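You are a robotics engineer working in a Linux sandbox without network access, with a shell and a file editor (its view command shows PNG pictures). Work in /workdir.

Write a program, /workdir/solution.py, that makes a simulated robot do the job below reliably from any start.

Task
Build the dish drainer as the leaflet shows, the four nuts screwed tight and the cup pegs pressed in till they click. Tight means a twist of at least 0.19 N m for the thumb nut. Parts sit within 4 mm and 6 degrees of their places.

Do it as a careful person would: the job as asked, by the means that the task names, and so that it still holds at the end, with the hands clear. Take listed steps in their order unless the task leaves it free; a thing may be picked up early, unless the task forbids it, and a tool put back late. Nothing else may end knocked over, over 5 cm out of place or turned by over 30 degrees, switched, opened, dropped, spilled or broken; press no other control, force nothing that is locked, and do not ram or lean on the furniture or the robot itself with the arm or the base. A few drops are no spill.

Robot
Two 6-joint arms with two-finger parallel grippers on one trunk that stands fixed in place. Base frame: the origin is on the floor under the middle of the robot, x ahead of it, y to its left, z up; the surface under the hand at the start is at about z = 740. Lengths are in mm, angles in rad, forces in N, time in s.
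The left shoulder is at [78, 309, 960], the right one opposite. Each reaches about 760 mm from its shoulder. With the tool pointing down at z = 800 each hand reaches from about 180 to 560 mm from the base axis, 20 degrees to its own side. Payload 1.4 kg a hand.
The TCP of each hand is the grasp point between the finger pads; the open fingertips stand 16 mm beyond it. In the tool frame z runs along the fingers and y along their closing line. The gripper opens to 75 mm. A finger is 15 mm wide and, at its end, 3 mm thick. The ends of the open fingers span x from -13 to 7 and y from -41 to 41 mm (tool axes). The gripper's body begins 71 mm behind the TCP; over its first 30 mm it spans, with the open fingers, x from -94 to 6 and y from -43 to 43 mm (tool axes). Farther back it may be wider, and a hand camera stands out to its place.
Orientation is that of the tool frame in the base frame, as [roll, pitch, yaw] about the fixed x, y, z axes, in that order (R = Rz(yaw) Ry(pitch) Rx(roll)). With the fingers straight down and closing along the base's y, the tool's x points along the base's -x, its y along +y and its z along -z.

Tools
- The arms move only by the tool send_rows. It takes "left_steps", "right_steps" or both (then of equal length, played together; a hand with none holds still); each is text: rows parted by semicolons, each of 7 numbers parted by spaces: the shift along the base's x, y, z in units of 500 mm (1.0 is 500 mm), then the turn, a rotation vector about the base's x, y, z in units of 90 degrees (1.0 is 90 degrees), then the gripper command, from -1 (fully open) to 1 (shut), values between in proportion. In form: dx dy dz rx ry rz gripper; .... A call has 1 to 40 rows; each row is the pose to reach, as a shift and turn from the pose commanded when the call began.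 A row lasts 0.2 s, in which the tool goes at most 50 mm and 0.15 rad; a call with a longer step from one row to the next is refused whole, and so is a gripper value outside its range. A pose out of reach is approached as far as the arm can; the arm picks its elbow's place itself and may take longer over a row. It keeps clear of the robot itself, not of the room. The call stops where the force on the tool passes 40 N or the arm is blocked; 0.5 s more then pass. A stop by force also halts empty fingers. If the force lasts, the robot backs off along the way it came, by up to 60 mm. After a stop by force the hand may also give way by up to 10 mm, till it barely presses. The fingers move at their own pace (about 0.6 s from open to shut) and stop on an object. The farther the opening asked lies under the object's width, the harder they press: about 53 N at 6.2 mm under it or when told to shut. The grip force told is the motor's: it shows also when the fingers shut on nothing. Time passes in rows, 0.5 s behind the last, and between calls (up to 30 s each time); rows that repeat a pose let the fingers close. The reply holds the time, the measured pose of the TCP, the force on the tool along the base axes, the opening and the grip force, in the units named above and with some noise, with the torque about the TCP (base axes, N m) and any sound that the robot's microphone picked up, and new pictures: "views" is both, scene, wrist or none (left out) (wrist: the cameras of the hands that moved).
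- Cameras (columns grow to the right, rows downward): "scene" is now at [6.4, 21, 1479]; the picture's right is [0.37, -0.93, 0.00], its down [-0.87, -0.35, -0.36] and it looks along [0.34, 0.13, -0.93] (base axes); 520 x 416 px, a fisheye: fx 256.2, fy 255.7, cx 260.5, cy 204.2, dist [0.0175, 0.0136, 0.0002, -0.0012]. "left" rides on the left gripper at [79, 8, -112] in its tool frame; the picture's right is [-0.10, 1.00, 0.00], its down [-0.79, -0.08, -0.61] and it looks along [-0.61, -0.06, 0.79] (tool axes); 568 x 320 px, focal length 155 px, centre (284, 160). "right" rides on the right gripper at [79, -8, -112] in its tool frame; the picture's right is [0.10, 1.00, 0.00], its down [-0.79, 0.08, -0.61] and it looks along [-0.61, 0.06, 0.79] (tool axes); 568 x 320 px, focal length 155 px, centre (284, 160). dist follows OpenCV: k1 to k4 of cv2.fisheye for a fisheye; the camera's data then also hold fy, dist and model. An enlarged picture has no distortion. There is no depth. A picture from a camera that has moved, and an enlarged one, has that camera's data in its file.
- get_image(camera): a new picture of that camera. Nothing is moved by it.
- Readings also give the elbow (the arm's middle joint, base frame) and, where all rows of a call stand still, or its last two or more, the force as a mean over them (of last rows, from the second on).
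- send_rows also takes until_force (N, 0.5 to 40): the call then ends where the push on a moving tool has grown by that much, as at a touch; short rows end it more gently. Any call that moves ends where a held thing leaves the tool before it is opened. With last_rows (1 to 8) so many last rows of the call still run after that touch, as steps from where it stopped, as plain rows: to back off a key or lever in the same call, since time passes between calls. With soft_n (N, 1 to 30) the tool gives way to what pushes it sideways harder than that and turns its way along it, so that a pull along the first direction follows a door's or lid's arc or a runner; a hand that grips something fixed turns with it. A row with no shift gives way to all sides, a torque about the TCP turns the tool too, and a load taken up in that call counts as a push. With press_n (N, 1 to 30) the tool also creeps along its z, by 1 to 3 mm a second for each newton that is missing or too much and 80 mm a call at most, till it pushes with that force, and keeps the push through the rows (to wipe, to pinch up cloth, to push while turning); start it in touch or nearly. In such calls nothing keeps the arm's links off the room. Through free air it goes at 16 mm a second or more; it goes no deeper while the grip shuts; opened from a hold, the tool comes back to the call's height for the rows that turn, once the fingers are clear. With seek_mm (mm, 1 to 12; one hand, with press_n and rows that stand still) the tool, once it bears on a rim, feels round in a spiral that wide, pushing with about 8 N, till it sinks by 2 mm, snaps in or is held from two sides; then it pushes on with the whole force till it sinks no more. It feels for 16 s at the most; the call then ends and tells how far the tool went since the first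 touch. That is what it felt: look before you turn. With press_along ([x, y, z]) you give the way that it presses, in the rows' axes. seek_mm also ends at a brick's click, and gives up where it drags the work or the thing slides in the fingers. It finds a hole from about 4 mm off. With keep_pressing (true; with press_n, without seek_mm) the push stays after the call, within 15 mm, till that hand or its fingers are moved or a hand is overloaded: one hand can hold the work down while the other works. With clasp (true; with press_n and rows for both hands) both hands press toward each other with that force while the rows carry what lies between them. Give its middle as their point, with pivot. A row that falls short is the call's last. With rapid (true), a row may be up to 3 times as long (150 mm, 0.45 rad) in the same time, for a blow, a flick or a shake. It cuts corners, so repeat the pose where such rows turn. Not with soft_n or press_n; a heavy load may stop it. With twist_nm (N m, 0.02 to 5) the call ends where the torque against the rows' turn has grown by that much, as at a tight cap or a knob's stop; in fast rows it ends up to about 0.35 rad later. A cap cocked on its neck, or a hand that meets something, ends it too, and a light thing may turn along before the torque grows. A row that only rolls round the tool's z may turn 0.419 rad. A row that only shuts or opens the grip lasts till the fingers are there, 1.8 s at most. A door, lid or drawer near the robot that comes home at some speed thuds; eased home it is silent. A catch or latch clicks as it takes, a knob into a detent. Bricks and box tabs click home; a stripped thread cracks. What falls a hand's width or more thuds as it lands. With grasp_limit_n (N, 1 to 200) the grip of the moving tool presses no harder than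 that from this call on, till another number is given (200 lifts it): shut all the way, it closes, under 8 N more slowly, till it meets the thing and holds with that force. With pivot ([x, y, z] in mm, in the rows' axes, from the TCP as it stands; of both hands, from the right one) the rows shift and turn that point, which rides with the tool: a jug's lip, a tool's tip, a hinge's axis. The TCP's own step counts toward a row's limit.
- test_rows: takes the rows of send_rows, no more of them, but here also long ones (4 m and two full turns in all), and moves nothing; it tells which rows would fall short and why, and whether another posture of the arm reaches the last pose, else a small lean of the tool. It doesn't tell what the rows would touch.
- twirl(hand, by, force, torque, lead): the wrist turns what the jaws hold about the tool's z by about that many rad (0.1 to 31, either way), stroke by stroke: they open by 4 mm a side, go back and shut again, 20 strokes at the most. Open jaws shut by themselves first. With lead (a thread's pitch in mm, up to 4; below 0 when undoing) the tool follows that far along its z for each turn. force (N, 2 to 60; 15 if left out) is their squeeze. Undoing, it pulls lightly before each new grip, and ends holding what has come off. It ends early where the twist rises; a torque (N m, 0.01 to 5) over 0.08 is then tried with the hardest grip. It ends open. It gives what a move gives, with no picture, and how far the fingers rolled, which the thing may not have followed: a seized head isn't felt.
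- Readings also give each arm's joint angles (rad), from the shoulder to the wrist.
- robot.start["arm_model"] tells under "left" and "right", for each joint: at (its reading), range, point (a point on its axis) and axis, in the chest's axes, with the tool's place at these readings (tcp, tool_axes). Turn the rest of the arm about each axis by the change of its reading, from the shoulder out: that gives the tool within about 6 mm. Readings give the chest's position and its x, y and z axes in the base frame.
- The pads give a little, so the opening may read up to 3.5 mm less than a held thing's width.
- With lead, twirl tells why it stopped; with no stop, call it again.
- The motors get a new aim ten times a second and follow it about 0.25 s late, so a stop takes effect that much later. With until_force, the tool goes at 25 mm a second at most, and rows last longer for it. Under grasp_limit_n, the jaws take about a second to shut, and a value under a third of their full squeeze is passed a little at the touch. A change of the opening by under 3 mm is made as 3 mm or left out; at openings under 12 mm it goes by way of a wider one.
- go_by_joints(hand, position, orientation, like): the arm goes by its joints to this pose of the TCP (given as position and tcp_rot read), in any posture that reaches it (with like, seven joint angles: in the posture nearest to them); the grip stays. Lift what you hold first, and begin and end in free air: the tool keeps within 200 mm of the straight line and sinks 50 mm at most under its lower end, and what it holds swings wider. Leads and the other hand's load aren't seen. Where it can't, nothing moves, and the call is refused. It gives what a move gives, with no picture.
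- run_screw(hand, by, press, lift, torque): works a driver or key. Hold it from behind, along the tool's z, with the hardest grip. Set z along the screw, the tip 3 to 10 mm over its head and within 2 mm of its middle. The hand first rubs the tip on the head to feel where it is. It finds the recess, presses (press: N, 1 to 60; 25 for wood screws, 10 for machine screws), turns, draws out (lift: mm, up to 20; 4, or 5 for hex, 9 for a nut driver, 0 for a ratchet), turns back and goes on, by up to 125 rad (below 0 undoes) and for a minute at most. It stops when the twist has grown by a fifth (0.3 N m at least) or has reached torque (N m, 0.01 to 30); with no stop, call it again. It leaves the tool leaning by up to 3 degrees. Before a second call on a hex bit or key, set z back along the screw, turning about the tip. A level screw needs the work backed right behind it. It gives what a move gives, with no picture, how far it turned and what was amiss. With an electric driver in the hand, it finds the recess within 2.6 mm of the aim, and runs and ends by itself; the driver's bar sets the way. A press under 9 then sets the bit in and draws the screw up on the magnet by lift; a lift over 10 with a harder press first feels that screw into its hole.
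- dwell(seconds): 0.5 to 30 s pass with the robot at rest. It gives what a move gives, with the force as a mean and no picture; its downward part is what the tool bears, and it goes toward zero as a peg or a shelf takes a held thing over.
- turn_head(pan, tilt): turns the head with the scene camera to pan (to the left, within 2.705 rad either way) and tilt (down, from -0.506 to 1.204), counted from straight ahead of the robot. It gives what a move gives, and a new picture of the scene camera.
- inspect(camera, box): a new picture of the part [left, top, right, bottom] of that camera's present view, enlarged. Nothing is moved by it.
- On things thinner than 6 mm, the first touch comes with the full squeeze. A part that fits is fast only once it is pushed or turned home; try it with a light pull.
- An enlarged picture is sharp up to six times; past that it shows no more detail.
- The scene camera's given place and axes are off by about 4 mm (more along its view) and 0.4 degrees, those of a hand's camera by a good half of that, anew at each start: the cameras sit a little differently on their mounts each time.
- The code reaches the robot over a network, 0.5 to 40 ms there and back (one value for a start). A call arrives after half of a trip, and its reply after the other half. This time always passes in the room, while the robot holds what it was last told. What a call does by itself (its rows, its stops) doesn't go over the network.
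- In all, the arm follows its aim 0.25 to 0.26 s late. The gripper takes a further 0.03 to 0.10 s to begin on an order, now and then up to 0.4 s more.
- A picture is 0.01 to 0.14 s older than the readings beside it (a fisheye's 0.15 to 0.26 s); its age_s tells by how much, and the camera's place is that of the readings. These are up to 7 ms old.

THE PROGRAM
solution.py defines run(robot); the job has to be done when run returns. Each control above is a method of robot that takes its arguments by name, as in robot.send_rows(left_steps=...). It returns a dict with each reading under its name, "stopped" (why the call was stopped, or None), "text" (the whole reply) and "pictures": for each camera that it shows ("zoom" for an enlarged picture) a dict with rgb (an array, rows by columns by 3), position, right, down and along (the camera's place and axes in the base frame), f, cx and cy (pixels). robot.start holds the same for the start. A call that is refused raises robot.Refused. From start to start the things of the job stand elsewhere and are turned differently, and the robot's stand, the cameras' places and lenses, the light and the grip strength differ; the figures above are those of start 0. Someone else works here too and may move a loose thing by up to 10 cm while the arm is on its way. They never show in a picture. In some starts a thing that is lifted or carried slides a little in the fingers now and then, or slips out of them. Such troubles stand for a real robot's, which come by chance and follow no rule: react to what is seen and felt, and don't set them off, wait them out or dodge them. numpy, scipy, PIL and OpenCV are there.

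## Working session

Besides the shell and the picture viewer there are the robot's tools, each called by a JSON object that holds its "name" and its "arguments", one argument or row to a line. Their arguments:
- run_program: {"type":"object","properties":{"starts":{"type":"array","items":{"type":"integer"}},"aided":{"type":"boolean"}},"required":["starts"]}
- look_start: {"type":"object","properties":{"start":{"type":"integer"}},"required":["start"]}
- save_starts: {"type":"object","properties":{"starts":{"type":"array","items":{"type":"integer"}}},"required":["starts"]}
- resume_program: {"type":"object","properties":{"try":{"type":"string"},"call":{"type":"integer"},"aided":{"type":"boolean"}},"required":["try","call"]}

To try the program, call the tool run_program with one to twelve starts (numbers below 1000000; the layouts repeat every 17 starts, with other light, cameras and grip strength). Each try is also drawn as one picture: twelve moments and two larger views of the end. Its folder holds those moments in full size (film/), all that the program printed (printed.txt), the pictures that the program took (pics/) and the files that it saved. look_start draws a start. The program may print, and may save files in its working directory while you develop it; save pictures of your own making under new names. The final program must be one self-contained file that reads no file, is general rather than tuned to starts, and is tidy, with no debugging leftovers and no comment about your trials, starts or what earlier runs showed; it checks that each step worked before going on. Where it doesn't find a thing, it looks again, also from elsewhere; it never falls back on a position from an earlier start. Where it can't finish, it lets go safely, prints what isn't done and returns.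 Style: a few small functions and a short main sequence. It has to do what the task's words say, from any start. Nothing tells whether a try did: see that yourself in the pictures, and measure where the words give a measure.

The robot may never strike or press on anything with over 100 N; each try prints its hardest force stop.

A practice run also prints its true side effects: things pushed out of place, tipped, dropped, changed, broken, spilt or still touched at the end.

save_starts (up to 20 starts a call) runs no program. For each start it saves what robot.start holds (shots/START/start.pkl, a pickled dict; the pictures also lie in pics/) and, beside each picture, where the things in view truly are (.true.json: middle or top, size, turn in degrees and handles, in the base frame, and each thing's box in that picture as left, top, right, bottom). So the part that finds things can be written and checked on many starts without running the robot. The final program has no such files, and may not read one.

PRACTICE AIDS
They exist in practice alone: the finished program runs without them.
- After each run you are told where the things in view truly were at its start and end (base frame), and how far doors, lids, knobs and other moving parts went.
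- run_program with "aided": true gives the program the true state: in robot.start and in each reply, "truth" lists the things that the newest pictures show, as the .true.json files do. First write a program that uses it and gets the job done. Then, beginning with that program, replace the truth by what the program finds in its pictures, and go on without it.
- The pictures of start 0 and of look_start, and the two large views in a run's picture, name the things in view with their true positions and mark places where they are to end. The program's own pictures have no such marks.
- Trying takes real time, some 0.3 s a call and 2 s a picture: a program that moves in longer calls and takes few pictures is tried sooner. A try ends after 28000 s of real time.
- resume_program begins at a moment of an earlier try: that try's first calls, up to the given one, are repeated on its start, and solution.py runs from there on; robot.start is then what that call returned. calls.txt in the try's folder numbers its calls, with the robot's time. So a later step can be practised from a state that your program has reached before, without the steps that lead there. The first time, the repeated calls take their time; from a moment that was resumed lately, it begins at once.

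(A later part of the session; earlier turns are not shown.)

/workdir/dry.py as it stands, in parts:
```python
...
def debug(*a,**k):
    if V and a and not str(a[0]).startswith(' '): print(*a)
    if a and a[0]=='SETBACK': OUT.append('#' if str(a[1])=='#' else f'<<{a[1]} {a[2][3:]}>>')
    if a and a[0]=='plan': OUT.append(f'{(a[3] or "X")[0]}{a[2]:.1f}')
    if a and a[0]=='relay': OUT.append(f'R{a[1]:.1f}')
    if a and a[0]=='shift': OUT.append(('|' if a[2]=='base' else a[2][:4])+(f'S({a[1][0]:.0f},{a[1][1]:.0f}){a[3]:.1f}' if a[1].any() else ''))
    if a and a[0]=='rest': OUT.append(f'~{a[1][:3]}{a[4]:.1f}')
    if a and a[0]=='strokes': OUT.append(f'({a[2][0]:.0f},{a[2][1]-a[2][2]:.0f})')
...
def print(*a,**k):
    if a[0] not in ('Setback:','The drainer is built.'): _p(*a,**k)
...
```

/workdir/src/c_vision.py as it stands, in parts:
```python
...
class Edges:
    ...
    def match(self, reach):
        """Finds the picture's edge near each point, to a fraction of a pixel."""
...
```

```bash
cd /workdir && cat src/d_hand.py src/g_world.py
```

```text
# ---------------------------------------------------------------- one arm with its gripper and camera

FULL_OPENING, THINNEST = 75.0, 8.0
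TOOL_TO_WRIST = frame(-WRIST_TO_TCP)
PAD = np.array([-1.5, 0, 9])
PLAY = np.array([1.0, 1.0, 1.0, 0.009, 0.009, 0.009])
JOINT_STIFFNESS = np.array([400e3, 400e3, 400e3, 10e3, 10e3, 10e3])
UNKNOWN_ARM = np.array([7.0, 7.0, 7.0, 0.06, 0.06, 0.05])


def tool_pose(point, heading=0.0, tilt=0.0):
    """Fingers down at a point, the camera looking toward the heading, the tips leaning that way by the tilt."""
    return frame(point, rz(heading) @ ry(-tilt) @ DOWN)


def eased(count):
    u = np.arange(1, count + 1) / count
    return 0.3 * u + 0.7 * (u - np.sin(2 * np.pi * u) / (2 * np.pi))


class Hand:
    """Poses given to its methods are true ones; the joints' zero errors and play lie between them and the readings."""

    def __init__(self, robot, name):
        self.robot, self.name = robot, name
        self.zero, self.shift, self.play = np.zeros(6), np.zeros(3), np.eye(4)
        self.sightings, self.errand, self.origin = [], None, None
        self.wrist = Body("wrist", np.eye(4))
        self.tool = Body("palm", inv(TOOL_TO_WRIST), self.wrist)
        self.fingers = [Body(kind, np.eye(4), self.tool) for kind in ("finger+", "finger-")]
        self.pinch = Body("pinch", frame(PAD), self.tool)
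        self.bodies, self.held, self.grip, self.snapped = [self.tool] + self.fingers, None, -1.0, False
        self.note(robot.start)
        self.aim = self.read
        self.camera = Body("camera", inv(self.read) @ camera_pose(robot.start["pictures"][name]), self.tool)

    def note(self, reply):
        """Takes in the readings of a reply."""
        self.reply, key = reply, self.name + "_"
        self.snapped |= bool(re.search("heard:.*(snap|click)", reply["text"]))
        self.read = frame(reply[key + "position"], Rotation.from_euler("xyz", reply[key + "tcp_rot"]).as_matrix())
        self.opening, self.force = reply[key + "opening"], np.array(reply[key + "contact_force"])
        self.joints = self.joints_near(self.read, np.delete(reply[key + "joint angles"], 2))
        self.wrist.local = self.true_pose(self.joints) @ self.play @ TOOL_TO_WRIST
        for finger, s in zip(self.fingers, (1, -1)):
            finger.local = frame((0, s * max(self.opening, 0) / 2, 0))
        return reply

    def joints_near(self, T, otherwise):
        q = joints_for(self.name, T)
        return q if abs(q - otherwise).max() < 0.05 else otherwise

    def true_pose(self, joints):
        return shifted(chain(self.name, joints + self.zero)[2], self.shift)

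    def joints_to(self, T):
        return joints_for(self.name, shifted(T, -self.shift)) - self.zero

    def reading_at(self, T):
        """What the arm would read with the tool truly at T."""
        q = self.joints_to(T @ inv(self.play))
        if np.isnan(q).any():
            raise Trouble(f"the {self.name} hand cannot reach {T[:3, 3].round()}")
        return chain(self.name, q)[2]

    @property
    def pose(self):
        return self.tool.pose

    def send(self, aims, **options):
        for i in range(0, len(aims), 40):
            rows = [np.r_[(T[:3, 3] - self.aim[:3, 3]) / 500, rotvec(T @ inv(self.aim)) / (np.pi / 2), self.grip]
                    for T in aims[i:i + 40]]
            text = ";".join(" ".join(f"{v:.6f}" for v in row) for row in rows)
            try:
                reply = self.note(self.robot.send_rows(**{self.name + "_steps": text}, **options))
            except self.robot.Refused as refusal:
                raise Trouble(f"a move was refused: {refusal}")
            last, short = aims[i:i + 40][-1], f"{self.name} hand out of reach" in reply["text"]
            self.aim = self.read if reply["stopped"] or short else last
            if self.held and self.opening < THINNEST:
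                raise Trouble(f"the {self.held.kind} is not in the {self.name} hand")
            if short and norm(gap(self.read, last) * MM) > 14:
                raise Trouble(f"the {self.name} arm falls short of {last[:3, 3].round()}")
            if reply["stopped"]:
                break
        return reply

    def glide(self, at, pace, hold=1, **options):
        """Follows the aims at(u), u from 0 to 1, at no more than pace mm a row."""
        marks = [at(u) for u in np.linspace(0, 1, 9)]
        steps = np.array([gap(A, B) for A, B in zip(marks, marks[1:])])
        count = int(8 * 1.7 * max(norm(steps[:, :3]).max() / pace, norm(steps[:, 3:]).max() / min(0.12, pace / 200))) + 1
        return self.send([at(u) for u in eased(count)] + [marks[-1]] * hold, **options)

    def swing(self, route, pace=40):
        """Goes through a list of joint postures."""
        self.play = np.eye(4)
        for goal in route:
            start = self.joints_near(self.aim, self.joints)
            reply = self.glide(lambda u: chain(self.name, start + u * (goal - start))[2], pace, hold=0)
            if reply["stopped"]:
                raise Trouble(f"the {self.name} arm was stopped: {reply['stopped']}")

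    def slide(self, aim, pace=20, **options):
        """Moves the aim in a straight line."""
        start, step = self.aim, gap(self.aim, aim)
        return self.glide(lambda u: nudged(start, u * step), pace, **options)

    def go(self, T, pace=20, **options):
        return self.slide(self.reading_at(T), pace, **options)

    def settle(self, T, within=0.6):
        """Goes to T and takes out what the joints' friction leaves, unless something is in the way."""
        goal, idle = self.reading_at(T), self.force
        self.slide(goal if norm(goal[:3, 3] - self.read[:3, 3]) > 3 else self.aim @ inv(self.read) @ goal, 10)
        for _ in range(4):
            miss = (goal - self.read)[:3, 3]
            if norm(miss * (1, 1, 0.5)) < within or norm(self.force - idle) > 16:
                break
            self.send([shifted(self.aim, 0.8 * miss.clip(-5, 5))])

    def relax(self, lift=0.0):
        """Stops pressing on whatever the hand touches."""
        self.slide(raised(self.read, lift))

    def push(self, force):
        """Bends the soft joints so that the pads push with that force, and with no other."""
        points, axes, T = chain(self.name, self.joints)
        torques = np.cross(axes, apply(T, PAD) - points) @ force
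        return self.slide(chain(self.name, self.joints + torques / JOINT_STIFFNESS)[2], 6, hold=2)

    def set_opening(self, width, **options):
        self.grip = float(np.clip(1 - 2 * width / FULL_OPENING, -1, 1))
        return self.send([self.aim] * 2, **options)

    def view(self):
        reply = self.send([self.aim], views="wrist")
        return View(reply["pictures"][self.name], self.camera)

    def keep_play(self):
        """Keeps what a picture has shown about the tool's pose for the next small moves."""
        self.play = inv(self.true_pose(self.joints)) @ self.pose

    def learn(self, information):
        """Refits the joints' zero errors with one more sighting: the tool's pose now, known to that information."""
        noise = np.linalg.inv(information + 1e-6 * np.eye(6)) + np.diag(PLAY ** 2)
        self.sightings.append((self.joints, self.wrist.pose, np.linalg.inv(noise)))
        prior = np.diag(1 / np.array([0.02, 0.02, 0.02, 0.06, 0.04, 0.04, 4, 4, 1.5]) ** 2)
        for _ in range(3):
            H, g = prior.copy(), -prior @ np.r_[self.zero, self.shift]
            for q, seen, weight in self.sightings:
                points, axes, T = chain(self.name, q + self.zero)
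                W = shifted(T, self.shift) @ TOOL_TO_WRIST
                R = W[:3, :3]
                J = np.block([[R.T @ np.cross(axes, points[5] - points).T, R.T], [R.T @ axes.T, np.zeros((3, 3))]])
                miss = gap(W, seen)
                weight = weight / (1 + miss @ weight @ miss / 30)
                H, g = H + J.T @ weight @ J, g + J.T @ weight @ miss
            step = np.linalg.solve(H, g)
            self.zero, self.shift = self.zero + step[:6], self.shift + step[6:]
        self.play = np.eye(4)
        self.note(self.reply)


def enlarge(robot, name, view, points, margin=6.0):
    """An enlarged view around some points; None if they lie outside the view."""
    pixels, depth = view.project(np.reshape(points, (-1, 3)))
    pixels = pixels[(depth > 20) & view.holds(pixels, 0)]
    if not len(pixels):
        return None
    low, high = pixels.min(0) - margin, pixels.max(0) + margin
    half = view.size / 2 * np.clip(((high - low) / view.size).max(), 1 / 6, 1)
    middle = np.clip((low + high) / 2, half, view.size - half)
    box = [int(v) for v in np.r_[middle - half, middle + half]]
    return View(robot.inspect(camera=name, box=box)["pictures"]["zoom"], view.camera)


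# ---------------------------------------------------------------- what the robot knows of the table

CERTAIN = {"nut": 0.62, "rail": 0.52}


class World:
    def __init__(self, robot):
        self.robot, self.hands = robot, [Hand(robot, name) for name in SIDE]
        kinds = ["base", "hoop holder", "peg holder", "rail", "rail", "divider", "pot"] + ["nut"] * 4
        self.kit = [Body(kind, on_table(0, 0)) for kind in kinds]
        self.base, hoops, pegs = self.kit[:3]
        self.kit += [Body("tall hoop" if i > 2 else "low hoop", frame((42 * (i - 2.5), 0, 5)), hoops) for i in range(6)]
        self.kit += [Body("peg", frame((55 * i, 0, 5)), pegs) for i in (-1, 0, 1)]
        self.trunk, self.lost, self.untight = Body("trunk", np.eye(4)), set(self.kit[:len(kinds)]), []
        self.clutter, self.table = np.full(MAP_SIZE, TABLE_Z, np.float32), np.zeros(MAP_SIZE, bool)
        self.slid, self.stuck = {hoops: np.zeros(3), pegs: np.zeros(3)}, set()
        self.unseen, self.step, self.whim = collections.Counter(), None, 0

    def standing(self, without=()):
        gone = [*without, *self.lost, *[hand.tool for hand in self.hands]]
        return [body for body in self.kit if not any(body.rides_on(other) for other in gone)] + [self.trunk]

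    def missing(self):
        return [body for body in self.kit if body in self.lost and body.kind not in SLENDER]

    def scene(self):
        return self.standing() + [body for hand in self.hands for body in hand.bodies + [hand.held] if body]

    def family(self, body):
        return [other for other in self.kit if other.rides_on(body)]


def travel(world, hand, goal, opening=None):
    """Takes a hand to a pose, with the other one out of the way."""
    for other in world.hands:
        if other is not hand:
            park(world, other)
    move(world, hand, goal, opening)


def move(world, hand, goal, opening=None):
    stops = plan_route(Room(world), hand, goal, max(hand.opening, opening or 0))
    if norm(hand.true_pose(stops[0])[:3, 3] - hand.pose[:3, 3]) > 5:
        hand.go(hand.true_pose(stops[0]), 25)
    if opening is not None:
        hand.grip = 1 - 2 * opening / FULL_OPENING
    hand.swing(stops[1:])
    hand.go(goal, 20)


def park(world, hand):
    s = SIDE[hand.name]
    aside = tool_pose(shoulder(hand.name) + (50, s * 240, 60), 1.35 * s, 0.2)
    if norm(hand.pose[:3, 3] - aside[:3, 3]) > 30:
        move(world, hand, aside)


def search(world, top, bodies, anywhere=True):
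    """Looks for some things in a view from above. Those that it does not show are lost."""
    for body in bodies:
        world.lost.add(body)
        before = body.local
        quality = find(top, body, world.family(body), world.scene(), anywhere)
        if not anywhere and norm(gap(before, body.local) * MM) < 14:
            body.local = before
        debug("find" if anywhere else "check", body.kind, round(quality, 2), body.place)  # DEV
        if quality > CERTAIN.get(body.kind, 0.35):
            world.lost.remove(body)


def map_table(world, top):
    """Notes where the table is sure to be, and what else stands around."""
    points, busy = extent(world.standing()[:-1]), unexplained(top, world.scene())
    box = hull_mask(corners(*zip(points.min(0), points.max(0))))
    world.table |= hull_mask(points) | (box & (distance_to(busy) > 10) & paint_masks(top)[PAINT["table"]])
    world.clutter = clutter_heights(top, busy & (MAP[..., 0] > MAP[world.table][:, 0].min()))


def survey(world):
    """Finds all that stands on the table with the head's camera."""
    for hand in world.hands:
        park(world, hand)
    world.robot.turn_head(pan=0.0, tilt=1.0)
    boxes = [[left, top, left + 110, top + 110] for top in (100, 200) for left in (55, 155, 255, 355)]
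    pictures = [world.robot.inspect(camera="scene", box=box)["pictures"]["zoom"] for box in boxes]
    top = top_view([View(picture, Body("camera", camera_pose(picture))) for picture in pictures])
    in_view = distance_to(covered(top, [world.trunk])) > 12
    search(world, top, [b for b in world.standing()[:-1] if b.parent is None and in_view[cells_of(b.place)]], False)
    search(world, top, world.missing())
    snap([top], world.standing()[:-1], world, "survey")  # DEV
    if world.base in world.lost:
        raise Trouble("the base is not to be seen")
    map_table(world, top)


def search_by_hand(world):
    """Looks for the lost things with the hands' cameras, first where the robot hides the table from its head."""
    for x, y in itertools.product((210, 400, 600), (-100, 100, -330, 330)):
        hand = world.hands[y < 0]
        if world.missing() and not hand.held:
            for pose in viewpoints(world, hand, np.array([x, y, TABLE_Z]), 1, (150, 200)):
                travel(world, hand, pose)
                top = top_view([hand.view()])
                search(world, top, world.missing())
                snap([top], world.standing()[:-1], world, "hand")  # DEV


def calibrate_camera(world, hand):
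    """Finds how the camera sits on the gripper, by the fingertips."""
    hand.set_opening(60)
    view, slack = hand.view(), [loose(hand.camera, 2, 2, 2, 0.003, 0.003, 0.003)]
    fit([view], hand.fingers, slack, world.scene(), (4, 3, 2), 2)
    tips = [apply(finger.pose, (0, 0, z)) for finger in hand.fingers for z in (16, -20)]
    share, _ = fit([enlarge(world.robot, hand.name, view, tips)], hand.fingers, slack, world.scene(), (5, 3, 2))
    debug("camera", gap(slack[0][1], hand.camera.local) * K, list(share.values()))  # DEV


def viewpoints(world, hand, target, count, heights):
    """Poses, as unlike each other as may be, from which the hand's camera has a good view of a point."""
    rng, room = np.random.default_rng(0), Room(world)
    draws = rng.uniform((-280, -250, heights[0], -np.pi, -0.25), (60, 250, heights[1], np.pi, 0.45), (1500, 5))
    poses = np.array([tool_pose(target + draw[:3], *draw[3:]) for draw in draws])
    seen = (np.linalg.inv(poses @ hand.camera.local) @ np.r_[target, 1])[:, :3]
    postures = hand.joints_to(poses)
    off_axis = np.arccos(unit(seen) @ unit(np.array([0, -0.3, 1])))
    cost = strain(postures) + off_axis + norm(seen) / 500
    good = np.argsort(cost)[:250]
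    good = good[np.isfinite(cost[good]) & (off_axis[good] < 0.5) & (room.clearance(poses[good], hand_skin(60), True) > 30)]
    chosen = list(good[:1])
    while 0 < len(chosen) < count:
        unlike = norm((postures[good, None] - postures[chosen]) * (2, 1, 1, 1.5, 1.5, 1)).min(1)
        chosen.append(good[(unlike - cost[good]).argmax()])
    return sorted(poses[chosen], key=lambda T: hand.joints_to(T)[5])


def calibrate_arm(world, hand):
    """Finds the errors of an arm's joints from views of the base."""
    base, hand.sightings = world.base, []
    for pose in viewpoints(world, hand, base.place, 7, (160, 220)):
        travel(world, hand, pose)
        view, slack, scene = hand.view(), [loose(hand.wrist, 2 * UNKNOWN_ARM)], world.scene()
        before = hand.pose  # DEV
        best_nudge(view, [base], hand.wrist, lattice(0, 0, 0, (0.12, 17), (0.12, 17), (0.09, 5)), scene, blur=2, spacing=6)
        fit([view], [base], slack, scene, (6, 4, 3))
        halves = [apply(base.pose, corners(x, (-110, 110), (0, 40))) for x in ((-150, 0), (0, 150))]
        views = [v for v in (enlarge(world.robot, hand.name, view, half) for half in halves) if v]
        share, information = fit(views or [view], [base], slack, scene, (4, 3, 2))
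        debug(hand.name, "share %.2f" % share[base], hand.pose[:3, 3] - before[:3, 3], rotvec(hand.pose @ inv(before)) * 1e3)  # DEV
        if share[base] > 0.6:
            hand.learn(information * 0.1)
    debug("zero", hand.zero * 1e3, hand.shift)  # DEV
    if len(hand.sightings) < 4:
        raise Trouble(f"the {hand.name} hand does not see the base where it should be")
```

```bash
cd /workdir && cat > pegs.py <<'E'
import sys,glob,re
for d in sorted(sum([glob.glob(f'runs/{r}_*') for r in sys.argv[1:]],[])):
    try: L=open(d+'/debug.txt').read().split('\n')
    except: continue
    for i,l in enumerate(L):
        if l.startswith('  press 8 '):
            seat=re.sub(r'\s+',' ',L[i-1])[12:]
            j=i; P=[]
            while L[j].startswith('  press') or L[j].startswith('HEARD') or L[j].startswith('SHORT'):
                if L[j].startswith('  press'):
                    m=re.match(r'  press (\d+) (\S+) \[(.*)\] (\w+)',L[j]); f=[float(v) for v in m[3].split()]
                    P.append((int(m[1]),float(m[2]),f,m[4]))
                j+=1
            k=[x for x in L[i-60:i] if x.startswith('plan peg')]
            goal=re.sub(r'\s+',' ',k[-1].split('] [')[-1]) if k else ''
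            print(d[5:],goal,seat,P[-1][0],P[-1][3][0],' '.join('%.1f'%p[1] for p in P), 'F',P[-2][2] if len(P)>1 else '')
E
python pegs.py 052 043 | cut -c1-190; grep -n "peg" src/b_shapes.py src/f_plan.py
```

```text
043_start42  20. -66. 8.8] [ 1.5 -0.2 4.8 2.2 -1.2 1.4] 17 T 4.9 4.1 3.2 0.2 F [0.9, -1.9, 11.6]
043_start42 -45. -66. 8.8] [ 0.2 -0.1 5.4 -0.2 -12.8 -1.8] 17 T 4.8 4.0 3.2 -0.1 F [-1.7, 2.0, 11.7]
043_start42 -110. -66. 8.8] [-1.1 -0.2 4.4 -1.2 1.2 13.6] 20 T 4.3 3.8 3.5 0.8 -0.6 F [-2.3, -2.3, 9.0]
043_start45  20. -66. 8.8] [ 0.6 0. 7.5 0.8 -1.7 -2.6] 17 T 6.8 6.0 5.2 1.1 F [-1.5, 3.5, 11.1]
043_start45 -45. -66. 8.8] [ 0.2 -0. 5.5 3.1 -2.4 -1.9] 17 T 5.2 4.6 3.8 -0.0 F [-1.6, 0.8, 13.8]
043_start45 -110. -66. 8.8] [-0.9 0. 6. 6.3 1.5 -1.8] 17 T 5.6 5.0 4.4 1.8 F [0.9, -1.2, 11.9]
043_start47  20. -66. 8.8] [ 1.5 -0.1 5. -3.1 -0.1 1.2] 20 T 4.5 3.9 3.2 0.2 -1.5 F [-0.1, 3.6, 8.5]
043_start47 -45. -66. 8.8] [ 0.4 -0.1 5.1 4.9 0.2 0.6] 20 T 5.2 4.3 3.4 0.6 -0.8 F [0.3, 2.4, 9.6]
043_start47 -110. -66. 8.8] [-1.1 -0.1 5.9 1.4 8.3 6.8] 20 T 5.6 5.4 4.2 3.0 0.1 F [0.8, 1.1, 11.2]
043_start50  20. -66. 8.8] [ 1. -0. 6.6 2.9 -4.5 0.9] 17 T 6.6 5.8 4.7 0.9 F [0.9, -2.5, 11.2]
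043_start50 -45. -66. 8.8] [ 0.5 -0. 5.3 3.2 -9.2 2.8] 17 T 4.9 3.9 2.9 0.2 F [0.4, 0.4, 9.9]
043_start50 -110. -66. 8.8] [-0.4 0. 7. 2.1 2. 4.8] 20 T 6.4 6.6 5.6 4.7 1.4 F [-1.3, 2.8, 12.3]
052_start51  20. -66. 8.8] [ 0.3 0. 5. 6.1 -0.5 -0.6] 14 T 4.6 3.7 1.0 F [-1.1, 2.4, 9.1]
052_start51 -45. -66. 8.8] [ 0.2 0. 6.4 4.8 -3.2 -0. ] 17 T 5.6 4.8 3.9 0.5 F [1.4, -1.5, 13.5]
052_start51 -110. -66. 8.8] [-0.6 0.1 5.4 4.4 2.4 2.5] 17 T 5.2 4.8 3.9 0.4 F [-1.9, 3.6, 10.0]
052_start52  20. -66. 8.8] [ 0.3 -0. 6. -1.2 -0.9 -0.4] 17 T 5.3 4.3 3.4 -0.8 F [1.8, -2.0, 11.3]
052_start52 -45. -66. 8.8] [ 0.4 -0.1 5.4 5.4 -6.1 5. ] 20 T 5.1 4.7 3.9 3.2 -0.3 F [-1.2, 2.2, 14.6]
052_start52 -110. -66. 8.8] [-1.2 0. 6.7 7.6 1.7 1.1] 20 T 6.3 6.3 5.7 4.8 1.2 F [-0.8, 3.3, 12.9]
052_start53  20. -66. 8.8] [-0.7 -0.1 7.6 4.3 5.1 -0. ] 17 T 6.9 5.8 5.0 1.4 F [0.8, -0.7, 12.0]
052_start53 -45. -66. 8.8] [-0.1 -0.1 6.1 5.6 -2.5 0.2] 17 T 5.9 4.7 2.9 0.5 F [-1.5, 1.6, 9.1]
052_start53 -110. -66. 8.8] [-1. -0.1 6.6 -2. 0.5 0.1] 23 T 5.4 4.6 3.8 3.4 0.9 -1.0 F [-0.3, -0.8, 7.8]
052_start54  [ 0.8 1.3 4.3 4.8 -13.9 1.3] 32 F 3.4 2.3 0.3 -0.7 -1.8 -3.8 -5.3 -6.6 -9.7 F [0.3, 0.5, 22.5]
052_start54  [ -0.2 1.3 3.3 4.8 -11.3 -3.3] 20 T 2.3 1.3 -0.2 -3.0 -5.3 F [-4.3, 2.8, 10.1]
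052_start54 -45. -66. 8.8] [ 1.1 0.3 4.8 -2.9 -1.1 3.3] 20 T 4.6 3.7 2.5 1.5 -2.1 F [-2.4, 1.2, 12.2]
052_start54  20. -66. 8.8] [-0.3 -0.5 5.8 2.5 2.4 -4.9] 32 F 5.7 5.3 4.5 3.5 2.8 1.7 0.2 -0.9 -2.1 F [4.9, -0.1, 24.3]
052_start54  [ 0.6 -1.3 5.2 0.2 1.1 -0.2] 23 T 5.4 5.1 4.3 3.6 2.8 -0.6 F [0.2, 0.9, 12.9]
052_start56  20. -66. 8.8] [-0.7 -0.2 7.2 -6.5 -7.6 -3.7] 17 T 6.9 6.1 5.1 2.8 F [1.8, -0.1, 13.0]
052_start56 -45. -66. 8.8] [-0. -0. 6. 2. -5.6 -0.2] 20 T 5.6 5.0 4.4 2.9 0.3 F [0.0, 2.9, 11.5]
052_start56 -110. -66. 8.8] [ -0.2 0.2 6.5 1.1 -2.7 -14.9] 32 F 5.4 4.9 4.5 3.5 3.1 2.3 2.0 1.4 -0.1 F [1.4, 2.8, 29.2]
052_start56  [ 0.2 0.3 5.5 -4.6 -2.7 3.2] 17 T 4.3 3.4 2.3 -1.3 F [-3.7, 0.8, 12.4]
052_start59  20. -66. 8.8] [0.5 0.1 5.7 2.3 0.2 0.5] 23 T 5.8 5.6 5.2 4.6 2.7 0.4 F [-0.6, 1.2, 9.3]
052_start59 -45. -66. 8.8] [ 0.5 -0.1 4.8 -3.4 -6.9 -1. ] 32 F 4.8 4.5 3.9 2.8 1.6 0.9 -0.1 -0.7 -2.3 F [-1.8, 3.4, 25.5]
052_start61  20. -66. 8.8] [ 0.5 -0.1 5.7 2.1 -5.3 4.7] 17 T 4.8 3.9 2.6 -1.1 F [1.9, -1.2, 12.5]
052_start61 -45. -66. 8.8] [ 0.3 -0. 6.1 4.6 -6.3 -7.4] 17 T 5.5 4.9 3.8 0.3 F [-1.6, 3.6, 11.7]
052_start61 -110. -66. 8.8] [-0.6 0.1 6.8 2.1 -1.2 0.7] 17 T 6.3 5.2 2.8 1.0 F [-2.0, 2.7, 8.4]
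052_start62  20. -66. 8.8] [ 1. -0.1 5.4 1.8 -5.4 -2. ] 17 T 5.3 4.9 3.7 0.7 F [-2.2, 4.2, 10.4]
052_start62 -45. -66. 8.8] [ 0.9 -0.1 5.8 4.7 -5. 3.7] 20 T 4.6 4.0 3.2 2.5 -1.0 F [-1.3, 3.4, 13.2]
052_start62 -110. -66. 8.8] [-0.4 0. 5.4 6.9 3.7 0.6] 20 T 5.1 4.9 4.3 3.2 -0.1 F [-0.1, 1.9, 12.9]
052_start65  20. -66. 8.8] [-0.1 -0.2 6.9 -3.9 -7.3 8.4] 17 T 5.5 4.6 2.9 -0.2 F [-1.8, 6.9, 11.6]
052_start65 -45. -66. 8.8] [-1.1 -0.2 5.5 -2.8 0.8 3.6] 23 T 5.2 4.4 3.8 2.9 2.1 -1.1 F [-1.7, 3.0, 18.2]
052_start65 -110. -66. 8.8] [-0.8 -0.3 4.3 -2.1 -4.1 3.9] 17 T 3.8 3.2 2.0 -0.6 F [-1.8, 3.9, 12.1]
052_start67  20. -66. 8.8] [-0.2 0.2 5.7 2.7 0.4 -1.9] 17 T 5.2 4.3 3.3 0.1 F [1.3, -2.1, 12.2]
052_start67 -45. -66. 8.8] [ 0.1 -0. 6.2 2.4 -7.3 -4.7] 17 T 6.0 5.5 4.5 0.9 F [-0.6, 2.2, 12.0]
052_start67 -110. -66. 8.8] [-1. 0.1 6. 4.9 -4.6 -2.8] 17 T 6.0 5.4 4.4 1.5 F [-1.8, 3.4, 12.7]
052_start78  20. -66. 8.8] [-1. 0.2 9.1 -0.9 5.4 -4. ] 17 T 8.7 8.2 7.7 4.7 F [1.2, -1.3, 11.9]
052_start78 -45. -66. 8.8] [ 0.1 0. 6.5 2.9 -4.6 -0.7] 20 T 6.4 6.3 5.5 3.1 0.7 F [-1.6, 3.3, 7.9]
052_start78 -110. -66. 8.8] [-0.9 0.1 6.9 1.7 -7.3 4.3] 20 T 6.6 6.5 5.7 5.2 2.7 F [-0.1, -0.3, 12.3]
src/b_shapes.py:98:def peg_shape():
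src/b_shapes.py:118:def peg_holder_shape():
src/b_shapes.py:145:          "low hoop": hoop_shape(86, "white"), "peg": peg_shape(), "pot": pot_shape(), "divider": divider_shape(),
src/b_shapes.py:146:          "hoop holder": hoop_holder_shape(), "peg holder": peg_holder_shape(),
src/b_shapes.py:149:ROUND = ("nut", "peg", "pot")
src/b_shapes.py:150:SLENDER = ("tall hoop", "low hoop", "peg")
src/f_plan.py:12:         "peg": Grip(85, 34, 16, (0,), EVERY_WAY, (0,), [], 22, 21, 14.5, 9.5),
```

```bash
cd /workdir && cat jl.py; python jl.py 052_start59 1405 1432 | cut -c1-200; sed -n 1420,1432p runs/052_start59/calls.txt | cut -c1-250; ls runs/052_start59 | head -30; ls runs/052_start59/film
```

```text
import pickle,sys,glob,numpy as np
np.set_printoptions(precision=1,suppress=True,linewidth=200)
exec(open('src/a_geom.py').read())
a,b=map(int,sys.argv[2:4])
for c,n,f,st,qa,q,F,T,o,h in pickle.load(open(glob.glob(f'runs/{sys.argv[1]}*/jlog.pkl')[0],'rb')):
    if a<=c<=b:
        A=chain(n,qa)[2] if not np.isnan(qa).any() else np.eye(4); R=chain(n,q)[2]
        print(c,n[0],'/'.join(s for s in st[-5:-1] if s not in('glide','slide')),R[:3,3],'off',A[:3,3]-R[:3,3],((qa-q)*1e3).round().astype(int),'F',F,o)
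1406 l insert/line_up [287.7 136.2 862. ] off [-0.2  0.5 -1.1] [ -6  -4   7  -5 -11 -17] F [-1.5  2.2  0.3] 15.6
1407 l carry/give/insert/lower [287.3 136.3 857.6] off [ 0.2  0.4 -0.7] [ -7  -3   4  -3 -11 -17] F [-1.7  1.2 -0.7] 15.6
1408 l carry/give/insert/lower [288.  136.5 853.6] off [-0.5  0.2 -1.1] [ -5  -8  11 -10 -13 -15] F [ 0.7 -1.9  0. ] 15.6
1409 l carry/give/insert/lower [287.9 136.3 851.1] off [-0.4  0.4 -2.5] [ -3  -2  12 -14  -7 -16] F [-1.3  1.2  1.2] 15.6
1410 l carry/give/insert/lower [288.2 136.4 846.7] off [-0.7  0.3 -2.7] [ -3  -1  12 -13  -9 -15] F [0.2 0.7 4.8] 15.6
1411 l carry/give/insert/lower [288.6 137.  844.4] off [-1.1 -0.3 -4.7] [ -2   4  14 -19 -12 -15] F [-0.3 -0.2  9.5] 15.8
1412 l insert/g/sight/view [288.6 137.1 844.4] off [-1.1 -0.4 -4.7] [ -2   4  14 -19 -12 -14] F [ 0.5 -0.9 10.4] 15.8
1415 l press/push [288.4 135.1 844.4] off [ 1.7 -8.  -5.6] [ -3   4   6 -41 -35  -8] F [ 2.1 -1.2  5.3] 15.8
1416 l press/push [287.9 133.9 844.1] off [  2.5 -12.5  -7.2] [ -3   1  11 -63 -49  -6] F [1.2 0.3 7.2] 15.8
1417 l press/push [287.9 132.7 843.5] off [  2.8 -16.5  -8.9] [ -3   0  14 -81 -64  -7] F [-2.7  3.6 10.4] 15.8
1418 l press/push [287.9 129.9 842.5] off [  3.8 -19.1 -10.6] [ -5   0  18 -98 -75 -13] F [ 1.8 -0.2 13.2] 15.8
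1419 l press/push [288.3 128.2 841.3] off [  4.5 -24.4 -12.3] [   0    2   19 -117  -85  -12] F [ 0.2  0.8 14. ] 15.6
1420 l press/push [288.4 127.4 840.6] off [  6.2 -29.5 -14.6] [  -1    7   16 -136 -102  -13] F [-2.4  4.7 16.8] 15.6
1421 l press/push [288.2 126.7 839.6] off [  7.9 -34.1 -16.3] [   0   11   14 -154 -111  -14] F [ 0.3  1.2 21.8] 15.6
1422 l press/push [288.1 125.7 839. ] off [  9.4 -38.1 -18.3] [  -2   12   19 -178 -124  -13] F [-1.8  3.4 25.5] 15.6
1423 l press/push [288.4 125.2 837.4] off [ 10.7 -43.3 -19.1] [   1    6   25 -204 -136  -14] F [-3.7  4.9 24.9] 15.6
1424 l press/push [288.6 128.1 839.9] off [ 0.5 -5.6 -4.1] [  0  -5  13 -37 -23  -8] F [-3.   3.5  0.1] 15.6
1425 l back_off/relax [288.1 128.7 840.3] off [ 0.5 -0.6 -0.4] [ -5  -6   6  -9 -10  -7] F [-1.9  4.  -1.7] 15.6
1426 l back_off/go [287.2 120.9 873.7] off [0.7 8.  6.7] [ -2 -14   2  28  31 -12] F [  0.9  -0.6 -11.1] 15.8
1427 r back_off/relax [ 117.5 -547.7 1020.3] off [ 0.5 -0.5  1.1] [ 3  3 -7  4  3  3] F [ 1.3 -1.   0.7] 17.8
1428 l move/go [284.9 112.8 886.9] off [2.2 8.2 6.9] [ -3 -17   3  21  38  -7] F [ -3.5   3.4 -11.5] 15.8
1430 l park/move/swing [ 201.   534.3 1064.8] off [1.3 3.6 2.7] [ -6 -19  10 -30  -9 -10] F [ -0.8  -1.4 -13.5] 15.6
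1431 l move/go [ 111.   534.9 1019.4] off [1.4 5.3 3. ] [ -7 -12   0 -25 -18 -21] F [ 0.6  3.6 -8.9] 15.6
1420 2828.7 s send_rows
1421 2830.1 s send_rows
1422 2831.4 s send_rows
1423 2832.7 s send_rows
1424 2836.3 s send_rows
1425 2837.2 s send_rows
1426 2839.7 s send_rows
1427 2840.7 s send_rows
1428 2841.9 s send_rows
1429 2850.5 s send_rows
1430 2851.6 s send_rows
1431 2854.2 s send_rows
1432 2855.2 s turn_head
calls.txt
debug.txt
film
film.png
jlog.pkl
looks.pkl
low_hoop.pkl
low_hoop0.pkl
low_hoop1.pkl
low_hoop2.pkl
low_hoop3.pkl
nut.pkl
nut0.pkl
nut0s.pkl
nut1.pkl
nut1s.pkl
nut2.pkl
nut2s.pkl
nut3.pkl
nut3s.pkl
nut4.pkl
peg.pkl
peg2.pkl
peg3.pkl
pics
printed.txt
rail.pkl
rail0.pkl
rail1.pkl
rail2.pkl
00_0s.png
01_90s.png
02_158s.png
03_322s.png
04_614s.png
05_956s.png
06_1198s.png
07_1647s.png
08_2261s.png
09_2855s.png
10_2864s.png
11_2911s.png
```

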